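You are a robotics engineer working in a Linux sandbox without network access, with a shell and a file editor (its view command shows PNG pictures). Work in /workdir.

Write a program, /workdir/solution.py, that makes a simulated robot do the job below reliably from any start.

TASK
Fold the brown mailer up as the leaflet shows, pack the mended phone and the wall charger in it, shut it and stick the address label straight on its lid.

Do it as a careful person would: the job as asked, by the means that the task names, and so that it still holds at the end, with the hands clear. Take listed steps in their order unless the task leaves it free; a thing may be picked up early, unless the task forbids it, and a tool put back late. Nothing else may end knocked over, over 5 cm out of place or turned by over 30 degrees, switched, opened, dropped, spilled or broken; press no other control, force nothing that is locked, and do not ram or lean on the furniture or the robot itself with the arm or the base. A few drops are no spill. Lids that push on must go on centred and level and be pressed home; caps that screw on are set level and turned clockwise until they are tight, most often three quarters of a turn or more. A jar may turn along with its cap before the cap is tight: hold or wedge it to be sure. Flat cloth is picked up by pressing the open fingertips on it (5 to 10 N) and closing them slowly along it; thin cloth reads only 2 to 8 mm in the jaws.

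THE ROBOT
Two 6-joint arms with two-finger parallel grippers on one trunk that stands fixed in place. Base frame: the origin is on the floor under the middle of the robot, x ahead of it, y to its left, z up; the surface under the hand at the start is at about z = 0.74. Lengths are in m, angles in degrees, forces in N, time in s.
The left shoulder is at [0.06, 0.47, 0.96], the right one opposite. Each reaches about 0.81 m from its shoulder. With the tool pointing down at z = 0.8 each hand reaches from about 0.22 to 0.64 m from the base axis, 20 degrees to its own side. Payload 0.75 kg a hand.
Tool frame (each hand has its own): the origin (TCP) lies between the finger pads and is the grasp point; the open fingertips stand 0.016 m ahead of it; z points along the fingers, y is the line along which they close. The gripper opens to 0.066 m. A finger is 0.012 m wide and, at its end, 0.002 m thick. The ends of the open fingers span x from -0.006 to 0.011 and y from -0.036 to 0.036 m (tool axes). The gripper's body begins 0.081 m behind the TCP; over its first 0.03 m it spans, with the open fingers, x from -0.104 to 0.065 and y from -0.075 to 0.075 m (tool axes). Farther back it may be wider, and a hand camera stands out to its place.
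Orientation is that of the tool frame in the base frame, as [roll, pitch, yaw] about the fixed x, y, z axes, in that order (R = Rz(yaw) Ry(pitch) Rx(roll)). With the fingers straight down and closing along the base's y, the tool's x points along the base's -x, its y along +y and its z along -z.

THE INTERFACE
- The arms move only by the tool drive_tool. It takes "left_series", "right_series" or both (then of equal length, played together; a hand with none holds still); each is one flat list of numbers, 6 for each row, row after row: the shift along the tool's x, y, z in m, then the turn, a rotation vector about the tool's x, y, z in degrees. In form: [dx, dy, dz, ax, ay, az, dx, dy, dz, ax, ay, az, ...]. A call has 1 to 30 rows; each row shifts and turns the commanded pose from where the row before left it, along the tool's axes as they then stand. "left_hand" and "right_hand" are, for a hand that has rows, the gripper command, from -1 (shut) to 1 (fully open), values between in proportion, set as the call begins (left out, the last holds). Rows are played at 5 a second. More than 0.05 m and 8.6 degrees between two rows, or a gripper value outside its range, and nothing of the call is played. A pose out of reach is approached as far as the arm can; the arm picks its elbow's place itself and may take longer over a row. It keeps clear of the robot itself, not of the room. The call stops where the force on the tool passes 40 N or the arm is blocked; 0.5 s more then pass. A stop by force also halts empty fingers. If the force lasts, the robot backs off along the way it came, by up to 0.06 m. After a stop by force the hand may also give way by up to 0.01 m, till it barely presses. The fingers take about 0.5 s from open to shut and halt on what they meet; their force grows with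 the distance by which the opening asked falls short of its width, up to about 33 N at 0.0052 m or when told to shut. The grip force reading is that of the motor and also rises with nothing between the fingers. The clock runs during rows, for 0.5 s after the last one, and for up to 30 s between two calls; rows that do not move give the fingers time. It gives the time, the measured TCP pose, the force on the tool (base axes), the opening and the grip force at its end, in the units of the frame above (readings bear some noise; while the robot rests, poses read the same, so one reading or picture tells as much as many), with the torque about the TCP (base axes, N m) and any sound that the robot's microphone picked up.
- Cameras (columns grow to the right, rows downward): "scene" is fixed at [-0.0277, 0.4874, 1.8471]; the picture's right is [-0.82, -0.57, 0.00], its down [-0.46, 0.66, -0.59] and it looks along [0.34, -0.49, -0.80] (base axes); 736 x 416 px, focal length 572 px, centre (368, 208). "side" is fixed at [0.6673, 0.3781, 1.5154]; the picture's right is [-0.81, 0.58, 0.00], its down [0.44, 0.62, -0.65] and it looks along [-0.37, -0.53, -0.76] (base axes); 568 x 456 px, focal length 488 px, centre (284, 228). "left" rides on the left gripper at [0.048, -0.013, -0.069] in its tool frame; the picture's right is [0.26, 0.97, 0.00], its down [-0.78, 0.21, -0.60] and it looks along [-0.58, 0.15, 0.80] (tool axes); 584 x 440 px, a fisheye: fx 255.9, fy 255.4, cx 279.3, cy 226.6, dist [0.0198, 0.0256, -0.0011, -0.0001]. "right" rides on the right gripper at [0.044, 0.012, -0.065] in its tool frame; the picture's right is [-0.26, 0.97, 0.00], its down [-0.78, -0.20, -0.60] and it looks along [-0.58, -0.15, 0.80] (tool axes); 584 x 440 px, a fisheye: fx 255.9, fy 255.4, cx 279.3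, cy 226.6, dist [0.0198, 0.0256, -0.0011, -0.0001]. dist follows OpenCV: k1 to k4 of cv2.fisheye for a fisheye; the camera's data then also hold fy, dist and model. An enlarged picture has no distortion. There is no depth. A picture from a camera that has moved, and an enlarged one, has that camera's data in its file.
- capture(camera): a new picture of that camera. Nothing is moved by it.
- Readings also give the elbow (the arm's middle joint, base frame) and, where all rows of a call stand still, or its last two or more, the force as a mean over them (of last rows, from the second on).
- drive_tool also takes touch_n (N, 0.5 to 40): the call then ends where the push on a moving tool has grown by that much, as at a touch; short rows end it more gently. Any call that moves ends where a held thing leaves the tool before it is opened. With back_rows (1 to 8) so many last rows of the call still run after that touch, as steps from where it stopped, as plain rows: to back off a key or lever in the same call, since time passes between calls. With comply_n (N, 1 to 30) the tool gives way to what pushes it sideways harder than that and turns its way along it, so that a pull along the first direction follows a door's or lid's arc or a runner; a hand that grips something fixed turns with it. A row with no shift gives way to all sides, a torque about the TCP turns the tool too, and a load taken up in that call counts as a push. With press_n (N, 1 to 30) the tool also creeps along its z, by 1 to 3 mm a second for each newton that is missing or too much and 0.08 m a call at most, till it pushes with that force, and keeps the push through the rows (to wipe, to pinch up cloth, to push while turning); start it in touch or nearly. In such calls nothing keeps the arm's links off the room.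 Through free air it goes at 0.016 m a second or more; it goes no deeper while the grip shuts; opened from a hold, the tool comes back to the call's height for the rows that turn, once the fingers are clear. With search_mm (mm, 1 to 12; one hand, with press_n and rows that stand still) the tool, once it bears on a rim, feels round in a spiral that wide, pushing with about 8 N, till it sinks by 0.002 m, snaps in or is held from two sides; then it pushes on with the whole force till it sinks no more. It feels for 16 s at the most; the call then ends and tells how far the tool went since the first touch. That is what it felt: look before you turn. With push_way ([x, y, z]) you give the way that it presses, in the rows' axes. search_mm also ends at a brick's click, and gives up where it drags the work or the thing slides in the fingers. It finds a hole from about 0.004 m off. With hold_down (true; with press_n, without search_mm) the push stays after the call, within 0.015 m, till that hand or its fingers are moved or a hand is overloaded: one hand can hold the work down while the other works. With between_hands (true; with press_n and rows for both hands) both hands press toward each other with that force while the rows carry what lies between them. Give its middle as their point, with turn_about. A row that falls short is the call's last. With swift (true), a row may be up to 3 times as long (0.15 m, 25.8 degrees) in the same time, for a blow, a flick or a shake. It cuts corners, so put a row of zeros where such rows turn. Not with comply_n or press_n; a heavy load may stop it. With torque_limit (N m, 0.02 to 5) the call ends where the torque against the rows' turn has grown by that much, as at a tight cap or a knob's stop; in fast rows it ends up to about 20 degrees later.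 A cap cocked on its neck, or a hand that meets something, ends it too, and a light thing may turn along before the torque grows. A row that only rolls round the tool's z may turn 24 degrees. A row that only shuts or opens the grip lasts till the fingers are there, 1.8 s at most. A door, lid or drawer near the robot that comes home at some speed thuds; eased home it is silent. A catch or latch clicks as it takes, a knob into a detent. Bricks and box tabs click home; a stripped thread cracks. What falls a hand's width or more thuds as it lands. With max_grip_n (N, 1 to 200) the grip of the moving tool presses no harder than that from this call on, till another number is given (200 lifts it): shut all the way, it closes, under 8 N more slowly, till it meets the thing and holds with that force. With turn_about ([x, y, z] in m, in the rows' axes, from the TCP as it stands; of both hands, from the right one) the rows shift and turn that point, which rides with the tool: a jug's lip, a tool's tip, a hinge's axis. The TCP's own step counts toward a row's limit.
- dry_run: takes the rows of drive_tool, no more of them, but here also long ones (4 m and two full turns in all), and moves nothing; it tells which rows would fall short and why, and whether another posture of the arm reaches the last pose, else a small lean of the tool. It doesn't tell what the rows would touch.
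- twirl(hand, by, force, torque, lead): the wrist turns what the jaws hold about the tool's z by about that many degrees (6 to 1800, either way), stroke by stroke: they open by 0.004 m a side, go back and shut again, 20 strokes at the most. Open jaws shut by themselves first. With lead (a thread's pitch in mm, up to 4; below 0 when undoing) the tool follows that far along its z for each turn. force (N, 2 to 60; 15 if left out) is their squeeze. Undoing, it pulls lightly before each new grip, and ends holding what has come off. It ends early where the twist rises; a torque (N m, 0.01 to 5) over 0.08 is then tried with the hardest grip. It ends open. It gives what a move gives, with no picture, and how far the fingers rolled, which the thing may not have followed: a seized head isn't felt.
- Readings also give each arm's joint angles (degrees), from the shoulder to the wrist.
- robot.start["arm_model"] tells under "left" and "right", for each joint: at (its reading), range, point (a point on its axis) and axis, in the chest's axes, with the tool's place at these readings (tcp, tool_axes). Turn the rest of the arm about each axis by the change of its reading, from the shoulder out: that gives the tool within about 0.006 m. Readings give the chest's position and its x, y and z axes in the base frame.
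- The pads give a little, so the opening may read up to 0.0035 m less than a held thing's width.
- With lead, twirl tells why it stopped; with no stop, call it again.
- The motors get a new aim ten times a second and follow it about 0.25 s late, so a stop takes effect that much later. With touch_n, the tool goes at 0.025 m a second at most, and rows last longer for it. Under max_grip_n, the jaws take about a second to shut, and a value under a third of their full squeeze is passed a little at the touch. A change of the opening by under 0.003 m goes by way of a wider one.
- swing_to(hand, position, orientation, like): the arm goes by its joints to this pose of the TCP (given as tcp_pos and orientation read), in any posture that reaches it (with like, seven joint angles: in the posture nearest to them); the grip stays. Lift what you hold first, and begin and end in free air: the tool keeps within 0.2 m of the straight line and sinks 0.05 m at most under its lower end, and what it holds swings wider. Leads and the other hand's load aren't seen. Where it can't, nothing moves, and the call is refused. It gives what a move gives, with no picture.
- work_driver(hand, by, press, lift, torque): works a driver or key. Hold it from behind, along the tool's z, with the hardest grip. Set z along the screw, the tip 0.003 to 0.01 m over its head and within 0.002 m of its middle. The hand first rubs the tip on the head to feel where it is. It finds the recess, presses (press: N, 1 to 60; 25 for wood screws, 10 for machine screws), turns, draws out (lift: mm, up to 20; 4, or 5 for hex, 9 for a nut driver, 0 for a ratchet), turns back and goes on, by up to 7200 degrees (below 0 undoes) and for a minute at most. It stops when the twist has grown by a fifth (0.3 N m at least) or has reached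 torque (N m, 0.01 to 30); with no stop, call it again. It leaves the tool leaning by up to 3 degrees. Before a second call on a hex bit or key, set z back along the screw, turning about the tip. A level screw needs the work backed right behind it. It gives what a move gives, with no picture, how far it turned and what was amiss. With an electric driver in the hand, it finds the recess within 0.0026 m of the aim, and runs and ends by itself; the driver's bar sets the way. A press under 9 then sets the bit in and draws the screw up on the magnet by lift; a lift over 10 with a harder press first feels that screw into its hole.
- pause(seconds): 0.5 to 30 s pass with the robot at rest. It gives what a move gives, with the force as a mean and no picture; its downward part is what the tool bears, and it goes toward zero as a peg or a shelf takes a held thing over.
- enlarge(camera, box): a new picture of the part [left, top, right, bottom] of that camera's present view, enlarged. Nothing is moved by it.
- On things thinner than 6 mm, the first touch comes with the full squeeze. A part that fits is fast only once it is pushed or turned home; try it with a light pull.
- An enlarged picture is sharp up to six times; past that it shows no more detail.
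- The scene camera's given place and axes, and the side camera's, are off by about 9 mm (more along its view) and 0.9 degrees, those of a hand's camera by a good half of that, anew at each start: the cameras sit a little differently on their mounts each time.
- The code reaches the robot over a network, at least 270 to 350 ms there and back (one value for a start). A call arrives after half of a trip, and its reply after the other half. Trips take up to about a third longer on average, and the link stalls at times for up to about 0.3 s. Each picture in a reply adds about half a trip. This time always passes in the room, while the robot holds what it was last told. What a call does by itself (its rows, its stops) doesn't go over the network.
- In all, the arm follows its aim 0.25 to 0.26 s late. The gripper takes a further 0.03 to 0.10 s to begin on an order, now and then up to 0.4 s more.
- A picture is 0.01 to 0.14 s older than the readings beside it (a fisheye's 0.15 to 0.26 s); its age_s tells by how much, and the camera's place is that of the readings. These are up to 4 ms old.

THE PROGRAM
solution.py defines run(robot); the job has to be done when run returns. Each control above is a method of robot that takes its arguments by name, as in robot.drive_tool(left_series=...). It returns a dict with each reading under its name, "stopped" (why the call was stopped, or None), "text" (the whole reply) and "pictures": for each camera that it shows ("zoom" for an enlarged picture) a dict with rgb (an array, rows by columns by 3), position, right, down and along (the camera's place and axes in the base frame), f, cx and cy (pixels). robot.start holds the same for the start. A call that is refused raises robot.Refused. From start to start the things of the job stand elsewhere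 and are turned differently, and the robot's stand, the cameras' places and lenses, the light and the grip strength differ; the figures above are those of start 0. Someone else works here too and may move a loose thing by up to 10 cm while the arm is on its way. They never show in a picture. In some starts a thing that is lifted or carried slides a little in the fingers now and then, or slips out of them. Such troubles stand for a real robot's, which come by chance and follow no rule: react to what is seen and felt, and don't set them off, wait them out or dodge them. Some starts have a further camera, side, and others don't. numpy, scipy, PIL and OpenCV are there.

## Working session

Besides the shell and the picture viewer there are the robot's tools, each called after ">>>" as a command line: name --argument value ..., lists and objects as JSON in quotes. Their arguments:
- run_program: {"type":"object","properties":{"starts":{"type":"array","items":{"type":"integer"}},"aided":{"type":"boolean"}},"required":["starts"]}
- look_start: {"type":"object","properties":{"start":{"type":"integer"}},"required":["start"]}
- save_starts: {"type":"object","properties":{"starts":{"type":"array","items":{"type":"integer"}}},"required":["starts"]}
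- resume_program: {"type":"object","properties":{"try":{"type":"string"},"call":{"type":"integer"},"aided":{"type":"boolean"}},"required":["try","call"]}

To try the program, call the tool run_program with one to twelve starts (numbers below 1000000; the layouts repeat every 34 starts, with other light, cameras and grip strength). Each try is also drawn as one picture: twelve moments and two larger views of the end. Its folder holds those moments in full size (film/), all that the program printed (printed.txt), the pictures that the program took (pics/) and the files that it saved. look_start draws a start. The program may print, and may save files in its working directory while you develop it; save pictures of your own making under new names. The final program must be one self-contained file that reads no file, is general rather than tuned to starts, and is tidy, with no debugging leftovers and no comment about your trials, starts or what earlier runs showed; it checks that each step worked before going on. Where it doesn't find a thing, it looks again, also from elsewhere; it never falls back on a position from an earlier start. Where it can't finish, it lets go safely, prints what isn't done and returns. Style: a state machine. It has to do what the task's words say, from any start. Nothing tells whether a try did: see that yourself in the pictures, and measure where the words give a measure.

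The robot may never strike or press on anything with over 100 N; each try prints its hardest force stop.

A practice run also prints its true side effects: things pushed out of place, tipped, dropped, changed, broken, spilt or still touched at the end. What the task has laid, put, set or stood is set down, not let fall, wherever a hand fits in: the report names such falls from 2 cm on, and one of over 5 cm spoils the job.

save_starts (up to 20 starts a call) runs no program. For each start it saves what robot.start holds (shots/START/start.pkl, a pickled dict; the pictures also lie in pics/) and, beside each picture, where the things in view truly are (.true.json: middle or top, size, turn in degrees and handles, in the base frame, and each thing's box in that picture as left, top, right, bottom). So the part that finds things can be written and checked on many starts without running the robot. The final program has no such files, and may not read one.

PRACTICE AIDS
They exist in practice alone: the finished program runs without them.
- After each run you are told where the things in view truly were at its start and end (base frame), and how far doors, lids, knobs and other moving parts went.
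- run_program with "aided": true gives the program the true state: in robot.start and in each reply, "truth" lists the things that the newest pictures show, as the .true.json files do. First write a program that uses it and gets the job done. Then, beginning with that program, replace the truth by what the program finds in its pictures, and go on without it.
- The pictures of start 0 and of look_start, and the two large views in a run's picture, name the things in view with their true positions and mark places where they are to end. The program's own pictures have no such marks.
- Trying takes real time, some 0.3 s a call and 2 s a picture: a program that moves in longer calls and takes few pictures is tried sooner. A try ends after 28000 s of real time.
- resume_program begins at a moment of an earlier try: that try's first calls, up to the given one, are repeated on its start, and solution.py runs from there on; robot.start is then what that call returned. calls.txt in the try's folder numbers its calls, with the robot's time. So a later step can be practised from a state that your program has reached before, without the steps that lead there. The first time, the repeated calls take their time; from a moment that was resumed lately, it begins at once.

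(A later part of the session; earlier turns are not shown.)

```bash
cd /workdir; for k in 15 16 17 18 19 20 21 22 27; do echo "--- $k"; grep "!!\|^[a-z_ ]*: \|notice\|STOP\|stuck\|fetch\|askew\|lid 28\|lid 80" runs/089_start$k/out.txt | cut -c1-170; tail -1 runs/089_start$k/out.txt | grep -o "'lid': [0-9]*\|'back': [0-9]*\|'tuck': [0-9]*\|'front': [0-9]*" | tr '\n' ' '; echo; done; echo ==== 14; sed -n '/ shut$/,$p' runs/089_start14/out.txt | cut -c1-150 | head -70
```

```text
--- 15
  !! [('stand_front', 2126), ('make_room', 1731), ('move', 1837)] box(0,3,-1) 
stand_front: left hand out of reach, approached as far as the arm can: row 1 (row 1: the arm would meet the robot's body; short by 0.004 m and 1.0 degrees)
 #959 lid 28 r 23,-6,137 e(2,-1,1) g54.6/1 box(1,-15,-5) tuck=91
 #966 lid 80 F0.3 r 20,-23,71 e(0,-1,2) g51.2/5 box(-0,-5,-3) lid=72 tuck=116
  #1094 stuck128 label [386.4 -15.7 -96.3] c0.62 due[-1.5 -0.5  0.   0.   0.  -2.5] err(1,-0,-1,1.0) inbox[15.1 -1.  60. ] -1.1 t3
'back': 90 'lid': 92 'tuck': 87 'front': 88 
--- 16
fetch charger [ 555.3 -255.8 -151.3] [-84.  -0.   0.] 16
 #894 lid 28 r 23,-6,139 e(1,-1,3) g55.4/0 tuck=65
 #901 lid 80 F0.3 r 19,-26,69 e(-0,-3,1) g50.0/0 lid=76 tuck=98
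  #1041 stuck128 label [387.  -41.2 -92.5] c0.76 due[-2.1 -1.5  0.   0.   0.  -2.5] err(2,1,-1,2.4) inbox[16.7 -1.  60. ] 0.0 t3
'back': 87 'front': 89 'lid': 96 'tuck': 83 
--- 17
 #818 lid 28 r 24,-6,138 e(2,-1,1) g55.6/0 tuck=68
 #825 lid 80 F0.3 r 21,-24,69 e(1,-2,1) g50.2/3 lid=75 tuck=100
  #951 stuck115 label [401.7 -46.  -86.4] c0.63 due[-1.   1.   0.   0.   0.   1.9] err(-0,-0,-1,-0.9) inbox[15.   0.3 60. ] 0.4 t3
'front': 89 'back': 89 'lid': 94 'tuck': 86 
--- 18
  !! [('clear_table', 2021), ('clear_away', 1978), ('pick', 1926)] 
clear_table: the phone has been moved
 #833 lid 28 r 21,-6,137 e(-1,-1,0) g54.9/1 tuck=67
 #840 lid 80 F0.3 r 17,-26,67 e(-2,-4,-1) g50.4/0 lid=81
  #977 stuck114 label [385.9 -74.4 -92. ] c0.76 due[-2.   0.   0.   0.   0.  -2.5] err(1,-1,-2,1.8) inbox[16.3 -1.2 59. ] -0.6 t3
'front': 89 'back': 85 'lid': 98 'tuck': 81 
--- 19
  #137 STOP stopped in row 7 (right hand): the held thing left the tool; the commanded pose is now the
  !! [('stand_back', 2153), ('make_room', 1731), ('move', 1837)] box(0,-2,-2) front=77 Rfear=-14 Lfear=-12
stand_back: right hand out of reach, approached as far as the arm can: row 3 (row 3: the arm would meet the robot's body; short by 0.005 m and 1.0 degrees)
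 #978 lid 28 r 19,-6,138 e(-2,-1,2) g54.8/0 box(0,-3,-2) tuck=68
 #985 lid 80 F0.3 r 11,-27,68 e(-8,-5,-0) g50.2/0 box(-1,-2,-1) lid=81
  #1126 stuck133 label [398.8 -51.4 -89.8] c0.59 due[-0.5 -1.5  0.   0.   0.   1.9] err(-1,-0,-2,-2.0) inbox[14.7 -1.9 59. ] -0.4 t3
'lid': 97 'back': 85 'tuck': 82 'front': 89 
--- 20
  #112 STOP stopped in row 2 (right hand): the held thing left the tool; the commanded pose is now the
 #777 lid 28 r 25,-6,137 e(3,-0,1) g55.3/0 tuck=67
 #784 lid 80 F0.3 r 21,-25,68 e(1,-3,0) g50.1/0 lid=79
  #899 stuck106 label [385.6 -80.  -87.1] c0.77 due[ 0.6 -3.   0.   0.   0.   3.8] err(-1,1,-1,-2.6) inbox[16.  -0.4 60. ] 1.0 t3
'back': 88 'lid': 94 'front': 89 'tuck': 85 
--- 21
  !! [('pack', 2391), ('pick', 1926)] lid=-42 tuck=59 Rwing=91
pack: the phone has been moved
 #863 lid 28 r 20,-6,139 e(-2,-1,3) g55.4/0 tuck=67
 #870 lid 80 F0.3 r 16,-26,70 e(-3,-3,1) g49.8/0 lid=75 front=84 tuck=98
  #1003 stuck116 label [396.1 -39.5 -90.3] c0.82 due[-1.  -2.   0.   0.   0.   0.6] err(-0,1,-1,-1.3) inbox[15.  -1.4 60. ] -1.0 t3
'back': 86 'lid': 97 'front': 89 'tuck': 82 
--- 22
fetch charger [ 524.6 -130.1  -90.1] [-36. -12.   0.] 16
 #996 lid 28 r 21,-5,140 e(-0,1,3) g54.9/0 tuck=69
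  #1003 STOP stopped in row 2 (right hand): the held thing left the tool; the commanded pose is now the
 #1007 lid 80 F0.3 r 17,-24,70 e(-3,-1,2) g49.3/0 lid=75 tuck=100
  #1144 stuck136 label [386.7 -28.8 -92. ] c0.75 due[-6.  -0.4  0.   0.   0.  -3.2] err(3,1,-2,3.2) inbox[14.   0.1 59. ] 0.0 t3
'back': 84 'lid': 99 'front': 89 'tuck': 80 
--- 27
  #196 STOP stopped in row 7 (right hand): the held thing left the tool; the commanded pose is now the
  !! [('stand_back', 2153), ('make_room', 1731), ('move', 1837)] box(0,-5,-2) Rfear=-25 front=79 Lfear=-17
stand_back: right hand out of reach, approached as far as the arm can: row 4 (row 4: the arm would meet the robot's body; short by 0.006 m and 1.0 degrees)
 #1059 lid 28 r 20,-5,137 e(-2,-0,1) g54.6/0 box(1,-2,-1) tuck=71
 #1066 lid 80 F0.3 r 17,-26,70 e(-3,-4,2) g50.5/2 box(1,-2,-1) lid=75 tuck=100
  #1173 stuck135 label [ 367.  -141.   -90.7] c0.74 due[-0.5 -0.5  0.   0.   0.  -0. ] err(1,-0,-1,0.5) inbox[16.7 -0.8 60. ] 0.6 t3
'back': 87 'lid': 96 'tuck': 83 'front': 89 
==== 14
== #822 t1174 shut
  #826 look99 b0.79 lid>-39/0.9 tuck>58/0.7
room right None 15
 #837 tilted r 22,-6,156 e(-2,1,3) g65.7/0 box(-0,-2,-0,t1) lid=26 back=87 tuck=58 Rwing=84 front=87
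 #838 lid 28 r 22,-5,139 e(-0,-0,3) g55.0/0 box(0,-3,-1) tuck=70
 #839 lid 35 F0.3 r 21,-8,126 e(0,2,4) g55.0/0 box(0,-3,-1) lid=32 tuck=86
 #840 lid 42 F0.3 r 22,-7,116 e(2,4,7) g54.7/2 box(0,-4,-2) tuck=103
 #841 lid 49 F0.6 r 21,-5,108 e(1,7,11) g50.3/2 box(0,-5,-3) tuck=117 Linner=86 Ltop=93
  #842 STOP stopped in row 1 (right hand): the held thing left the tool; the commanded pose is now the
  #846 STOP stopped in row 2 (right hand): the held thing left the tool; the commanded pose is now the
 #850 lid 57 F0.9 r 22,-6,96 e(2,6,10) g50.4/2 box(3,-11,-3) lid=30 back=90 tuck=127
 #851 lid 66 F1.4 r 19,-7,89 e(-0,8,13) g51.0/4 box(1,-14,-4) tuck=124
 #852 lid 74 F2.1 r 17,-7,84 e(-2,12,13) g52.1/6 box(1,-14,-4) 
 #853 lid 80 F2.9 r 17,-9,82 e(-3,13,14) g52.0/9 box(1,-14,-4) Lwing=87 lid=35 tuck=131 Rwing=87
 #854 lid 80 F3.7 r 17,-9,82 e(-3,13,14) g51.7/9 box(1,-14,-4) 
 #855 lid 80 F4.0 r 17,-10,82 e(-3,13,14) g52.8/10 box(0,-14,-5) 
 #856 lid 80 F4.0 r 17,-10,82 e(-3,13,14) g52.8/10 box(0,-14,-5) 
  !! [('shut', 2446)] box(0,-14,-5) 
shut: the lid does not go down
  #857 STOP stopped in row 1 (right hand): the held thing left the tool; the commanded pose is now the
  peek floor 0.23
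  #870 look101 b0.20 mv(-36,-60,-96) tuck>70 OFF(-15,10,-120.1) BAD{'Lwing': (77, 98), 'lid': (-39, -5), 'back': (83, 91), 'tuck': (70, 87), 'Rwing': 
  peek floor 0.31
  #879 look102 b0.35 mv(-55,-94,-65) tuck>40 Lwing>63 Rwing>117 OFF(-33,-35,-87.4) BAD{'Lwing': (63, 83), 'lid': (-39, -5), 'tuck': (40, 71), 'Rwing':
== #879 t1343 shut
  #883 look103 b0.40 lid>-37/0.2 tuck>42/0.3 OFF(-35,-35,-89.1) BAD{'Lwing': (62, 83), 'lid': (-37, -5), 'back': (82, 91), 'tuck': (42, 71), 'Rwing': 
== #883 t1343 fold_wings
  #886 look104 b0.43 lid>-34/0.3 OFF(-36,-37,-90.0) BAD{'Lwing': (59, 83), 'lid': (-34, -5), 'back': (79, 91), 'tuck': (42, 71), 'Rwing': (121, 34)}
  peek left wing 0.29
  #892 look105 b0.45 mv(-36,35,-91) front>99 back>85 Lwing>59/0.1 OFF(-10,13,175.1) BAD{'Lwing': (59, 83), 'lid': (-35, 6), 'tuck': (42, 71), 'Rwing':
room right [337.5 -20.  -90. ] 16
  #897 look106 b0.46 mv(-2,15,-1) OFF(0,-0,179.4) BAD{'Lwing': (60, 83), 'lid': (-36, 24), 'tuck': (42, 71), 'Rwing': (121, 40)}
  !! [('fold_wings', 2337), ('steady', 2183), ('hold', 1859)] box(0,-0,-179) Rinner=87 Rtop=93 Lwing=83 lid=24 tuck=71 Rwing=40
fold_wings: the mailer has been moved
  #903 look107 b0.53 lid>24 tuck>92 Lwing>-8 Rwing>36 OFF(1,0,179.5) BAD{'Lwing': (-8, 83), 'tuck': (92, 71)}
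  #907 look108 b0.60 tuck>74 OFF(0,1,179.3) BAD{'Lwing': (-9, 83), 'lid': (26, 6)}
== #907 t1438 fold_wings
  #910 look109 b0.60 lid>26/0.3 OFF(0,1,179.4) BAD{'Lwing': (-9, 83), 'lid': (26, 6)}
  peek left wing 0.36
  #916 look110 b0.54 Lwing>80/0.2 OFF(-0,1,179.4) BAD{'lid': (27, 6), 'tuck': (78, 71)}
room right [337.5 -40.  -90. ] 16
drag 6 [('l', array([-86.,   0.]), 0.06), ('r', array([86.,  0.]), 0.06)] -184
  !! [('fold_wings', 2337), ('steady', 2183), ('hold', 1859)] box(-0,1,-179) lid=6 Rwing=37
fold_wings: the left hand cannot reach [ 0.3 -0.1  0.8]
  #921 look111 b0.60 Lwing>-12 OFF(-0,1,179.3) BAD{'Lwing': (-12, 83), 'lid': (27, 6)}
  #924 look112 b0.60 OFF(0,2,179.3) BAD{'Lwing': (-12, 83), 'lid': (25, 6)}
== #924 t1461 fold_wings
  #927 look113 b0.62 lid>22/0.4 OFF(0,2,179.4) BAD{'Lwing': (-10, 83), 'lid': (22, 6)}
  peek left wing 0.38
  #933 look114 b0.60 Lwing>72/0.3 OFF(-0,2,179.4) BAD{'Lwing': (72, 83), 'lid': (20, 6), 'tuck': (64, 71)}
room right [337.5 -40.  -90. ] 16
drag 6 [('l', array([-86.,   0.]), 0.06), ('r', array([86.,  0.]), 0.06)] -184
  !! [('fold_wings', 2337), ('steady', 2183), ('hold', 1859)] box(-0,2,-179) 
fold_wings: the left hand cannot reach [ 0.3 -0.1  0.8]
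  #938 look115 b0.64 Lwing>-9 OFF(0,1,179.3) BAD{'Lwing': (-9, 83), 'lid': (20, 6), 'tuck': (64, 71)}
  #941 look116 b0.65 OFF(0,1,179.3) BAD{'Lwing': (-9, 83), 'lid': (20, 6), 'tuck': (64, 71)}
== #941 t1492 fold_wings
  #944 look117 b0.65 lid>20/0.5 OFF(0,1,179.3) BAD{'Lwing': (-9, 83), 'lid': (20, 6), 'tuck': (64, 71)}
  #947 look118 b0.64 Lwing>-9/0.4 OFF(0,2,179.3) BAD{'Lwing': (-9, 83), 'lid': (20, 6), 'tuck': (64, 71)}
room right [337.5 -40.  -90. ] 16
drag 6 [('l', array([-86.,   0.]), 0.06), ('r', array([86.,  0.]), 0.06)] -184
  !! [('fold_wings', 2337), ('steady', 2183), ('hold', 1859)] box(0,2,-179) 
fold_wings: the left hand cannot reach [ 0.3 -0.1  0.8]
  #952 look119 b0.64 OFF(-0,0,179.3) BAD{'Lwing': (-9, 83), 'lid': (20, 6), 'tuck': (64, 71)}
  #955 look120 b0.65 OFF(-0,0,179.3) BAD{'Lwing': (-9, 83), 'lid': (20, 6), 'tuck': (64, 71)}
== #955 t1506 end {'Rinner': 87, 'Rtop': 93, 'Lwing': 83, 'Lbear': 90, 'Router': 90, 'lid': 6, 'back': 91, 'Rbear': 90, 'Rfear': 89, 'tuck': 71, 'Lout
```

```bash
cd /workdir; for k in 14 15 16 17 18 19 20 21 22 23 27; do echo "--- $k"; sed -n '/ fold_wings$/,/ fold_tuck$/p' runs/089_start$k/out.txt | head -32 | grep " 172 \|wing>[5-9]" | cut -c1-110; done; echo; sed -n '/ fold_wings$/,$p' runs/089_start26/out.txt | grep -v "^room\| [247][05] F\|find" | cut -c1-130 | head -90
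```

```text
--- 14
 #656 172 F1.2 l -44,59,104 e(-0,1,-2) g0.1/16 box(3,2,-3) Lwing=161
  #660 look74 b0.69 Lwing>87/0.7
 #696 172 F1.4 r 44,60,106 e(-0,2,0) g0.0/17 box(-3,2,5) Rwing=162
  #700 look79 b0.73 Rwing>87/0.5
  #892 look105 b0.45 mv(-36,35,-91) front>99 back>85 Lwing>59/0.1 OFF(-10,13,175.1) BAD{'Lwing': (59, 83), 'li
--- 15
 #775 172 F1.1 l -46,62,106 e(-2,3,-0) g0.1/26 Lwing=171
  #780 look88 b0.73 Lwing>89/0.6
 #813 172 F1.5 r 45,60,106 e(1,2,1) g0.0/26 lid=-8 Rwing=172
  #817 look93 b0.59 Rwing>93/0.4
--- 16
 #728 172 F1.0 l -44,58,105 e(0,-0,-1) g0.0/26 box(0,1,-2) Lwing=169
  #731 look86 b0.60 Lwing>90/0.6
 #771 172 F1.5 r 47,61,105 e(3,2,-1) g0.0/25 Rwing=172
  #775 look92 b0.75 Rwing>93/0.7
--- 17
 #643 172 F1.0 l -44,60,106 e(0,2,-0) g0.0/22 Lwing=170
  #649 look74 b0.64 Lwing>89/0.6
 #683 172 F1.2 r 47,60,105 e(3,2,-0) g0.0/22 Rwing=169
  #688 look79 b0.80 Rwing>89/0.9
--- 18
 #670 172 F1.4 l -47,60,105 e(-2,2,-1) g0.1/21 box(2,2,-2) Lwing=164
  #675 look77 b0.69 Lwing>86/0.8
 #709 172 F1.2 r 44,57,104 e(-0,-1,-2) g0.0/23 Rwing=172
  #714 look82 b0.77 Rwing>93/0.8
--- 19
 #820 172 F1.3 l -45,60,105 e(-1,2,-0) g0.1/24 box(2,2,-2) Lwing=169
  #825 look95 b0.77 Lwing>89/0.8
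 #865 172 F0.9 r 43,59,107 e(-1,1,1) g0.1/24 Rwing=172
  #869 look101 b0.76 Rwing>91/0.6
--- 20
 #633 172 F1.3 l -46,61,104 e(-2,2,-2) g0.0/23 box(2,2,-2) Lwing=169
  #637 look71 b0.66 Lwing>92/0.5
 #669 172 F1.5 r 47,59,105 e(2,0,-1) g0.0/26 Rwing=172
  #673 look76 b0.77 Rwing>90/0.7
--- 21
 #641 172 F1.2 l -46,60,104 e(-2,2,-1) g0.0/21 box(2,1,-2) Lwing=171
  #646 look68 b0.72 Lwing>91/0.8
 #684 172 F1.1 r 44,61,106 e(-0,3,1) g0.0/21 box(-1,-0,3) Rwing=172
  #689 look73 b0.76 Rwing>93/0.8
--- 22
 #813 172 F1.1 l -46,60,103 e(-1,2,-3) g0.0/26 Lwing=172
  #817 look96 b0.65 Lwing>90/0.7
 #850 172 F0.9 r 43,58,106 e(-1,0,0) g0.0/26 back=84 lid=-6 Rwing=172
  #855 look101 b0.73 Rwing>94/0.6
--- 23
 #729 172 F1.1 l -44,60,106 e(1,2,0) g0.0/17 box(1,1,-2) Lwing=167
  #733 look86 b0.65 mv(0,1,-2) Louter>52 Ltop>42 Linner>73 Lwing>88/0.7 BAD{'Ltop': (42, 55)}
 #772 172 F0.9 r 45,60,105 e(1,2,-0) g0.0/16 box(-1,0,2) Rwing=169
  #777 look92 b0.71 Rwing>88/0.8
  #934 look113 b0.84 Rwing>68/0.7
--- 27
 #903 172 F1.0 l -44,59,103 e(-0,1,-3) g0.0/25 box(2,1,-2) Lwing=170
  #908 look102 b0.77 Lwing>89/0.8
 #948 172 F1.1 r 45,58,104 e(0,0,-2) g0.0/25 back=84 Rwing=172
  #952 look108 b0.73 Rwing>93/0.5

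== #622 t988 fold_wings
  #625 look80 b0.76 lid>-0/0.8
  #628 look81 b0.77 Lwing>0/0.7
 #641 100 F1.8 l -77,15,104 e(-1,-1,-0) g0.0/20 box(-1,1,-1,t2) Lwing=92
 #642 130 F2.0 l -62,37,108 e(-2,1,-2) g0.0/20 box(1,1,-2,t2) Lwing=118 lid=-4
 #643 160 F2.1 l -52,52,105 e(-3,1,-2) g0.0/20 box(0,2,-3) Lwing=145 lid=-8
 #644 172 F1.7 l -48,63,106 e(-4,4,-0) g0.0/20 box(1,2,-3) Lwing=169
  #647 look83 b0.59 Lwing>93/0.5
  peek right wing 0.18
  #652 look84 b0.63 Rwing>0/0.2
  #658 look85 b0.67 front>90/0.8
 #677 100 F1.1 r 74,16,103 e(-1,-2,-1) g0.0/22 Rwing=97
 #678 130 F1.3 r 61,37,107 e(2,-1,-2) g0.0/22 lid=-5 Rwing=122
 #679 160 F1.3 r 49,52,106 e(2,-0,-1) g0.0/22 Rwing=157
 #680 172 F1.2 r 45,59,105 e(1,1,-0) g0.0/21 Rwing=172
  #684 look88 b0.78 Rwing>92/0.7
== #684 t1082 fold_tuck
  #688 look89 b0.82 lid>-0/0.8 tuck>-1/0.7
  #710 look91 b0.89 lid>-44/0.9 tuck>58/0.9
== #710 t1121 pack
  #724 look94 b0.74 front>90/0.8
route 11 8
  #750 packed97 phone [369.1  27.9 -87.5] c0.38 err(3,-1,-8,-1.7) inbox[-0.7  2.8 11. ] 180.8 t0
  #777 packed102 charger [366.5  23.2 -90.1] c0.59 err(-8,-0,-9,-0.1) inbox[-6.7  0.8 28. ] 179.8 t0
== #778 t1235 shut
  #780 look103 b0.75 lid>-43/0.6 tuck>60/0.4
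  #803 look107 b0.74 front>89/0.8
 #811 tilted r 22,-8,155 e(-1,-1,2) g66.0/0 box(-8,-82,-7) Rinner=88 Rtop=91 lid=-23 tuck=59 Rwing=90
 #812 lid 28 r 21,-5,137 e(-0,0,1) g54.8/0 box(-9,-83,-7) lid=-27
 #813 lid 35 F0.3 r 21,-9,123 e(-0,1,1) g54.8/0 box(-11,-94,-7) lid=-33
 #814 lid 42 F0.3 r 21,-12,109 e(0,-0,1) g55.4/0 box(-13,-108,-8) lid=-40
 #815 lid 49 F0.3 r 20,-13,98 e(0,-2,1) g50.4/0 box(-13,-109,-8) 
 #816 lid 57 F0.5 r 20,-7,91 e(0,5,5) g50.8/2 box(-13,-109,-8) back=86 lid=-43 tuck=71
 #817 lid 66 F0.8 r 18,-9,93 e(-1,6,17) g52.0/4 box(-13,-109,-7) lid=-40 tuck=75
 #818 lid 74 F1.4 r 18,-8,92 e(-1,11,21) g52.7/6 box(-13,-109,-7) 
 #819 lid 80 F2.2 r 17,-10,89 e(-2,12,21) g52.8/6 box(-13,-110,-8) back=90 lid=-48
 #820 lid 80 F2.9 r 17,-11,89 e(-2,12,21) g52.8/6 box(-13,-110,-8) 
 #821 lid 80 F3.5 r 16,-12,89 e(-3,11,20) g52.8/6 box(-13,-110,-7) 
 #822 lid 80 F4.0 r 16,-12,88 e(-3,11,20) g52.9/7 box(-13,-110,-7) 
  #833 look109 b0.75 mv(60,-79,-16) lid>-41/0.7 tuck>60 BAD{'Rwing': (88, 70)}
  !! [('shut', 2455), ('expect', 2029)] lid=-43 tuck=59 Rwing=70
shut: the lid stands at -41 degrees
  #838 look110 b0.81 Rwing>72
== #843 t1340 shut
  #846 look112 b0.79 lid>-44/0.8 tuck>58/0.8
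== #846 t1340 fold_wings
  #849 look113 b0.79 lid>-44/0.8
  #852 look114 b0.79 Rwing>71/0.7
drag 2 [('l', array([-86.,   0.]), 0.06)] 16
  #861 look116 b0.73 mv(13,-71,-6)
  #866 look117 b0.80 mv(13,-71,-6)
  #871 look118 b0.80 mv(13,-70,-6)
drag 2 [('l', array([-86.,   0.]), 0.06)] 16
  #886 look121 b0.68 mv(13,-71,-6)
  #891 look122 b0.80 mv(14,-70,-6)
  #896 look123 b0.81 mv(13,-70,-6)
drag 2 [('l', array([-86.,   0.]), 0.06)] 16
  #911 look126 b0.73 mv(13,-71,-6)
  #916 look127 b0.79 mv(13,-70,-6)
  #921 look128 b0.81 mv(13,-70,-6)
drag 2 [('l', array([-86.,   0.]), 0.06)] 16
  #936 look131 b0.73 mv(13,-71,-6)
  #941 look132 b0.80 mv(13,-70,-6)
  #946 look133 b0.81 mv(13,-70,-6)
drag 2 [('l', array([-86.,   0.]), 0.06)] 16
  #961 look136 b0.72 mv(13,-71,-6)
  #966 look137 b0.80 mv(13,-71,-6)
  #971 look138 b0.80 mv(13,-70,-6)
drag 2 [('l', array([-86.,   0.]), 0.06)] 16
  #986 look141 b0.72 mv(13,-71,-6)
  #991 look142 b0.79 mv(13,-70,-6)
  #996 look143 b0.81 mv(13,-70,-6)
  !! [('fold_wings', 2337), ('steady', 2183), ('hold', 1859)] 
fold_wings: the mailer does not go where it is put
== #1010 t1578 fold_wings
  #1013 look147 b0.80 lid>-43/0.8
  #1016 look148 b0.79 Rwing>71/0.8
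drag 2 [('l', array([-86.,   0.]), 0.06)] 16
  #1025 look150 b0.74 mv(13,-71,-6)
  #1030 look151 b0.79 mv(13,-71,-6)
  #1035 look152 b0.80 mv(13,-70,-6)
drag 2 [('l', array([-86.,   0.]), 0.06)] 16
  #1050 look155 b0.69 mv(12,-71,-6)
  #1055 look156 b0.79 mv(13,-70,-6)
  #1060 look157 b0.80 mv(13,-70,-6)
drag 2 [('l', array([-86.,   0.]), 0.06)] 16
  #1075 look160 b0.67 mv(13,-71,-6)
  #1080 look161 b0.79 mv(13,-70,-6)
  #1085 look162 b0.81 mv(13,-70,-6)
drag 2 [('l', array([-86.,   0.]), 0.06)] 16
```

```bash
cd /workdir; grep -n "^==\|!!\|^[a-z_ ]*: \|STOP\|SOUND" runs/089_start23/out.txt | cut -c1-170 | tail -52
```

```text
1:== #0 t0 survey
6:== #62 t96 clear_table
10:== #82 t145 clear_table
11:== #82 t145 crease_front
26:== #158 t243 stand_front
36:== #220 t323 stand_front
37:== #220 t323 crease_back
47:== #283 t408 stand_front
56:== #342 t483 stand_front
57:== #342 t483 stand_back
66:== #407 t574 fold_ears
109:== #585 t820 fold_sides
124:  #632 SOUND click
144:== #712 t1014 fold_wings
169:== #777 t1106 fold_tuck
173:== #794 t1139 pack
183:== #866 t1238 shut
195:  #889 STOP stopped in row 3 (right hand): the held thing left the tool; the commanded pose is now the
196:  #893 STOP stopped in row 2 (right hand): the held thing left the tool; the commanded pose is now the
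202:  !! [('shut', 2455), ('expect', 2029)] Lbear=84 back=83 lid=-1 tuck=72 Rwing=68
203:shut: the lid stands at -0 degrees
204:== #922 t1325 shut
206:== #926 t1325 fold_wings
212:  #948 STOP stopped in row 4 (left hand): the force on the tool passed its limit at 42 N (the readings
213:  !! [('fold_wings', 2337), ('steady', 2183), ('hold', 1859)] box(0,2,1) Rwing=82
214:fold_wings: stopped in row 4 (left hand): the force on the tool passed its limit at 42 N (the readings are from after the stop); the commanded pose is now the measure
217:== #962 t1380 fold_wings
222:  #982 STOP stopped in row 5 (left hand): the force on the tool passed its limit at 48 N (the readings
223:  !! [('fold_wings', 2337), ('steady', 2183), ('hold', 1859)] box(1,3,2) Louter=39 Rwing=84
224:fold_wings: stopped in row 5 (left hand): the force on the tool passed its limit at 48 N (the readings are from after the stop); the commanded pose is now the measure
225:== #996 t1424 fold_wings
227:== #999 t1424 fold_tuck
231:  #1016 STOP stopped in row 4 (left hand): the force on the tool passed its limit at 47 N (the readings
232:  !! [('fold_tuck', 2355), ('steady', 2183), ('hold', 1859)] Rwing=87
233:fold_tuck: stopped in row 4 (left hand): the force on the tool passed its limit at 47 N (the readings are from after the stop); the commanded pose is now the measured
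234:== #1030 t1468 fold_tuck
238:  #1047 STOP stopped in row 4 (left hand): the force on the tool passed its limit at 51 N (the readings
239:  !! [('fold_tuck', 2355), ('steady', 2183), ('hold', 1859)] 
240:fold_tuck: stopped in row 4 (left hand): the force on the tool passed its limit at 51 N (the readings are from after the stop); the commanded pose is now the measured
241:== #1061 t1509 fold_tuck
245:  #1078 STOP stopped in row 4 (left hand): the force on the tool passed its limit at 46 N (the readings
246:  !! [('fold_tuck', 2355), ('steady', 2183), ('hold', 1859)] box(4,22,1) 
247:fold_tuck: stopped in row 4 (left hand): the force on the tool passed its limit at 46 N (the readings are from after the stop); the commanded pose is now the measured
250:== #1092 t1552 fold_tuck
254:  #1109 STOP stopped in row 5 (left hand): the force on the tool passed its limit at 43 N (the readings
255:  !! [('fold_tuck', 2355), ('steady', 2183), ('hold', 1859)] box(3,24,-0) 
256:fold_tuck: stopped in row 5 (left hand): the force on the tool passed its limit at 43 N (the readings are from after the stop); the commanded pose is now the measured
259:== #1123 t1596 end {'Rfear': 89, 'Router': 90, 'Rtop': 86, 'front': 88, 'Rinner': 93, 'Louter': 40, 'Ltop': 56, 'Lfear': 82, 'Linner': 63, 'Rbear': 89, 'Lbear': 84, '
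```

```bash
cd /workdir; sed -n '109,143p;183,216p' runs/089_start23/out.txt | cut -c1-150; echo; grep -c SOUND runs/089*/out.txt | tr '\n' ' '; sed -n '/#778 t1235/,/#811/p' runs/089_start26/out.txt; cat /tmp/v2.py tools/tr.py
```

```text
== #585 t820 fold_sides
room right [337.5  20.  -90. ] 16
 #599 lowered l -45,-52,33 e(-1,-0,0) g1.9/20 r 178,-13,44 e(-0,2,-1) g0.1/17 Rfear=80 Router=27 Rtop=10 Rinner=9 back=88
 #601 up l -45,-52,33 e(-1,-0,0) g1.9/22 r 91,-13,100 e(-2,-0,0) g0.1/16 Rfear=89 Router=87 Rtop=7 Rinner=6 Rbear=89
  #605 look74 b0.83 Rfear>90
 #610 roll r 94,-6,61 e(3,2,-1) g44.4/0 Router=90 Rtop=85 Rinner=9
 #611 roll r 94,-6,58 e(3,2,-1) g44.2/0 Rtop=95
 #613 roll r 74,-6,51 e(3,2,1) g49.2/0 box(0,2,0) Rtop=98
 #616 roll r 76,-8,10 e(1,0,-1) g34.5/0 box(1,2,0) Rinner=57
 #617 closed r 86,-7,13 e(1,1,-4) g8.2/21 box(2,2,0) Rtop=69 Rinner=111
 #618 down r 87,-8,12 e(1,-0,-0) g8.3/22 box(2,2,-0) 
 #619 eased r 88,-11,6 e(2,-3,-6) g8.9/7 box(3,1,-1) Rtop=72 Rinner=108
 #621 open r 88,-12,5 e(0,-0,-1) g29.8/0 box(3,1,-1) Rtop=76 Rinner=103
  #626 look75 b0.80 Router>90/0.6
route 11 0
  #632 SOUND click
 #632 rim r 78,-7,61 e(-1,1,-0) g0.0/17 Rtop=87 Rinner=93
  #640 look76 b0.85 Router>90/0.8
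room right None 16
  #648 look77 b0.81 front>89/0.8
room left [350. -40. -80.] 16
 #672 lowered l -180,-17,44 e(-4,-0,-1) g0.0/17 r 45,-52,34 e(-0,2,1) g1.9/21 box(2,2,-1) Louter=21 Ltop=13 Linner=12
 #674 up l -94,-15,99 e(-1,-3,-1) g0.0/16 r 45,-52,34 e(-0,2,1) g2.0/21 box(2,3,-2) Louter=83 Ltop=10 Lfear=89 Linner=6
  #677 look81 b0.71 BAD{'Lfear': (78, 89)}
 #682 roll l -93,-5,63 e(-2,3,1) g45.8/0 Louter=90 Ltop=78 Linner=10 Lbear=89
 #683 roll l -93,-5,59 e(-1,3,0) g45.5/0 Ltop=89
 #685 roll l -69,-7,54 e(2,1,4) g49.0/0 Ltop=93 Linner=7
 #688 roll l -74,-6,13 e(1,2,2) g34.1/0 Ltop=98 Linner=54
 #689 closed l -85,-6,15 e(0,2,-2) g8.7/21 Ltop=69 Linner=111
 #690 down l -85,-7,14 e(0,1,2) g8.7/21 
 #691 eased l -86,-7,14 e(-0,1,2) g8.9/9 
 #693 open l -85,-6,16 e(0,1,2) g29.8/0 box(-2,0,1) Linner=109
  #698 look82 b0.73 Louter>91/0.7 Ltop>88 Linner>90 BAD{'Ltop': (88, 70), 'Linner': (90, 108)}
 #705 rim l -81,-9,62 e(-1,-1,1) g0.0/17 Linner=106
  #712 look83 b0.76 Louter>90/0.8 BAD{'Linner': (90, 106)}
== #866 t1238 shut
  #869 look106 b0.81 lid>-44/0.8 tuck>60/0.7
room right None 16
 #878 tilted r 30,4,164 e(6,11,11) g66.0/0 box(7,-15,-8,t1) front=87 Louter=46 Ltop=49 Lfear=83 Linner=71 Lbear=82 back=85 lid=11 tuck=52 Rwing=88
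 #879 lid 28 r 30,7,155 e(9,12,18) g61.8/13 box(7,-15,-8) Ltop=58 Linner=62 Lwing=84 lid=7 tuck=76
 #881 tilted r 24,-5,168 e(1,3,12) g65.9/0 box(9,-28,-15) Louter=43 Ltop=54 Linner=68 Lbear=87 Lwing=81 back=91 lid=0 tuck=54
 #882 lid 28 r 28,5,153 e(6,11,17) g62.0/11 box(9,-28,-15) Ltop=60 Linner=63 Lwing=79 lid=-10 tuck=89
 #884 tilted r 21,-9,161 e(-2,-0,3) g66.1/0 box(11,-28,-14) Louter=37 Ltop=66 Linner=58 lid=4 tuck=61
 #885 lid 28 r 21,-6,140 e(-0,-1,3) g55.3/1 box(11,-28,-14) tuck=98
 #886 lid 35 F0.3 r 18,-14,126 e(-3,-4,4) g55.3/1 box(11,-27,-14) lid=12 tuck=113
 #887 lid 42 F0.3 r 18,-16,110 e(-2,-5,2) g55.7/1 box(11,-27,-14) Lwing=83 lid=23 tuck=127
 #888 lid 49 F0.3 r 20,-14,97 e(-0,-2,0) g60.1/2 box(11,-28,-14) lid=10 tuck=119
  #889 STOP stopped in row 3 (right hand): the held thing left the tool; the commanded pose is now the
  #893 STOP stopped in row 2 (right hand): the held thing left the tool; the commanded pose is now the
 #897 lid 57 F0.3 r 20,-14,87 e(1,-2,1) g50.3/0 box(17,-38,-6) Ltop=59 Linner=63 lid=4 tuck=76
 #898 lid 66 F0.3 r 20,-17,76 e(1,-1,-0) g50.4/0 box(17,-38,-6) lid=11 tuck=84
 #899 lid 74 F0.3 r 21,-19,71 e(2,1,0) g50.0/0 box(17,-47,-5) lid=7 tuck=94
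 #900 lid 80 F0.3 r 21,-21,72 e(2,2,4) g50.0/1 box(17,-47,-5) Ltop=57
  #912 look108 b0.84 mv(16,-47,-5) back>83 lid>-1/0.8 tuck>74 Louter>40 Rwing>70
  !! [('shut', 2455), ('expect', 2029)] Lbear=84 back=83 lid=-1 tuck=72 Rwing=68
shut: the lid stands at -0 degrees
== #922 t1325 shut
  #926 look111 b0.84 lid>-0/0.9 tuck>72/0.9
== #926 t1325 fold_wings
  #930 look112 b0.84 lid>-0/0.9
  #934 look113 b0.84 Rwing>68/0.7
room left [337.5 -60.  -95. ] 16
drag 1 [('l', array([-185.,   25.]), 0), ('r', array([86.,  0.]), 0.06)] 16
  #944 look115 b0.75 BAD{'Rwing': (70, 82)}
  #948 STOP stopped in row 4 (left hand): the force on the tool passed its limit at 42 N (the readings
  !! [('fold_wings', 2337), ('steady', 2183), ('hold', 1859)] box(0,2,1) Rwing=82
fold_wings: stopped in row 4 (left hand): the force on the tool passed its limit at 42 N (the readings are from after the stop); the commanded pose is
  #957 look116 b0.74 Rwing>107 BAD{'Rwing': (107, 82)}
  #962 look117 b0.83 Rwing>82

runs/089_start14/out.txt:2 runs/089_start15/out.txt:2 runs/089_start16/out.txt:2 runs/089_start17/out.txt:2 runs/089_start18/out.txt:2 runs/089_start19/out.txt:2 runs/089_start20/out.txt:2 runs/089_start21/out.txt:2 runs/089_start22/out.txt:2 runs/089_start23/out.txt:1 runs/089_start26/out.txt:2 runs/089_start27/out.txt:2 == #778 t1235 shut
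  #780 look103 b0.75 lid>-43/0.6 tuck>60/0.4
room right [337.5 -20.  -85. ] 16
room right [337.5 -20.  -85. ] 16
  #803 look107 b0.74 front>89/0.8
 #811 tilted r 22,-8,155 e(-1,-1,2) g66.0/0 box(-8,-82,-7) Rinner=88 Rtop=91 lid=-23 tuck=59 Rwing=90
exec(open('/workdir/tools/looks.py').read())
ims=[]
for a in sys.argv[2:]:
    run,i,*names=a.split(':'); l=looks(run if '_' in run else '083_start'+run)[int(i)]
    ims+=[tag(p.raw,f'{run}:{i} {l["kind"]} {p.name}') for p in pics(l) if not names or p.name[:2] in names]
sheet(ims,int(sys.argv[1]),1800//int(sys.argv[1]))
# python3 tools/tr.py RUN N0 N1 : fingertip places in the box frame (of the last look before N0)
exec(open('/workdir/tools/env.py').read()); import zlib
np.set_printoptions(precision=0,suppress=True)
run,n0,n1=sys.argv[1],int(sys.argv[2]),int(sys.argv[3])
log,looks=pickle.load(open(f'/workdir/runs/{run}/log.pkl','rb')); snaps,keep=pickle.load(open(f'/workdir/runs/{run}/snaps.pkl','rb'))
st=pickle.loads(zlib.decompress(keep)); d=pickle.loads(zlib.decompress(snaps[max(k for k in snaps if k<=n1)]))
arms={s:Arm(s,{**start(0),**st}) for s in SIDES}
for s in SIDES: arms[s].offset,arms[s].base=d['arms'][s]['offset'],d['arms'][s]['base']
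for n,c,a,r in log:
    if n0<=n<=n1 and c in('drive_tool','swing_to'):
        L=[l for l in looks if l['pics'][0][0]<n][-1]; box=L['truth']['box'] if L['truth'] else L['box']; o=f'{n} '
        for s in SIDES:
            arms[s].read(r); T=inv(box)@arms[s].T; o+=f"{s[0]}{'*' if s+'_series' in a else ' '}{T[:3,3]*1000} g{arms[s].gap*1000:.0f}/{arms[s].squeeze:.0f} F{box[:3,:3].T@r[s+'_force']} "
        print(o,(r['stopped'] or '')[:40])
```

```bash
cd /workdir; export OMP_NUM_THREADS=1; python3 tools/tr.py 089_start26 800 813;  python3 tools/tr.py 089_start26 853 872; python3 /tmp/v2.py 3 089_start26:108 089_start26:116
```

```text
800 l*[-75. -52.  90.] g36/0 F[ 7.  3. -4.] r [224.  11. 201.] g41/0 F[-1.  4. -1.]  
801 l*[-217.   56.  202.] g36/0 F[ 0. -0. -4.] r [224.  11. 201.] g41/0 F[-1.  5. -1.]  
804 l*[-87.   0.  82.] g60/0 F[1. 1. 4.] r [223.  11. 201.] g41/0 F[-1.  4. -0.]  
807 l*[-87.   0.  63.] g60/0 F[2. 0. 2.] r [223.  11. 201.] g41/0 F[-0.  3. -1.]  
808 l*[-94.  -0.  55.] g60/0 F[-2. -2.  6.] r [223.  11. 201.] g41/0 F[-1.  3. -1.]  
809 l [-97.  -2.  50.] g60/0 F[1. 0. 2.] r*[ 31. 117. 170.] g66/0 F[ 12. -13.  -2.]  
810 l [-97.  -2.  50.] g60/0 F[ 0. -1.  1.] r*[ 22. 120. 110.] g66/0 F[-3.  3.  3.]  
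811 l [-97.  -2.  49.] g60/0 F[-0. -0.  2.] r*[ 22.  -8. 155.] g66/0 F[-14.  17.  -0.]  
812 l [-97.  -2.  49.] g60/0 F[-0. -0.  1.] r*[ 21.  -5. 137.] g55/0 F[-10.  10.  -2.]  
813 l [-98.  -2.  49.] g60/0 F[ 0. -0.  2.] r*[ 20.  -9. 123.] g55/0 F[-10.   9.  -2.]  
853 l*[-88.  -0.  83.] g60/0 F[0. 1. 4.] r [200. 142. 201.] g66/0 F[-2.  5. -1.]  
856 l*[-89.  -0.  63.] g60/0 F[0. 1. 3.] r [199. 143. 201.] g66/0 F[-1.  4. -2.]  
857 l*[-94.  -2.  55.] g60/0 F[1. 1. 4.] r [199. 143. 201.] g66/0 F[-2.  4. -1.]  
858 l*[-102.    8.   52.] g60/0 F[2. 1. 4.] r [199. 143. 201.] g66/0 F[-2.  3. -2.]  
859 l*[-126.   71.   51.] g60/0 F[-5. -8.  2.] r [199. 143. 201.] g66/0 F[-2.  4. -2.]  
862 l*[-126.   72.   51.] g60/0 F[-4. -6.  2.] r [199. 143. 201.] g66/0 F[-2.  3. -1.]  
863 l*[-155.  129.   51.] g60/0 F[-3. -7.  4.] r [199. 143. 201.] g66/0 F[-2.  2. -1.]  
867 l*[-155.  130.   50.] g60/0 F[-2. -6.  3.] r [199. 143. 201.] g66/0 F[-0.  3.  0.]  
868 l*[-187.  181.   49.] g60/0 F[-4. -9.  2.] r [199. 143. 201.] g66/0 F[-1.  2. -0.]  
872 l*[-190.  179.   44.] g60/0 F[3. 3. 0.] r [199. 143. 202.] g66/0 F[-1.  2. -1.]  
```

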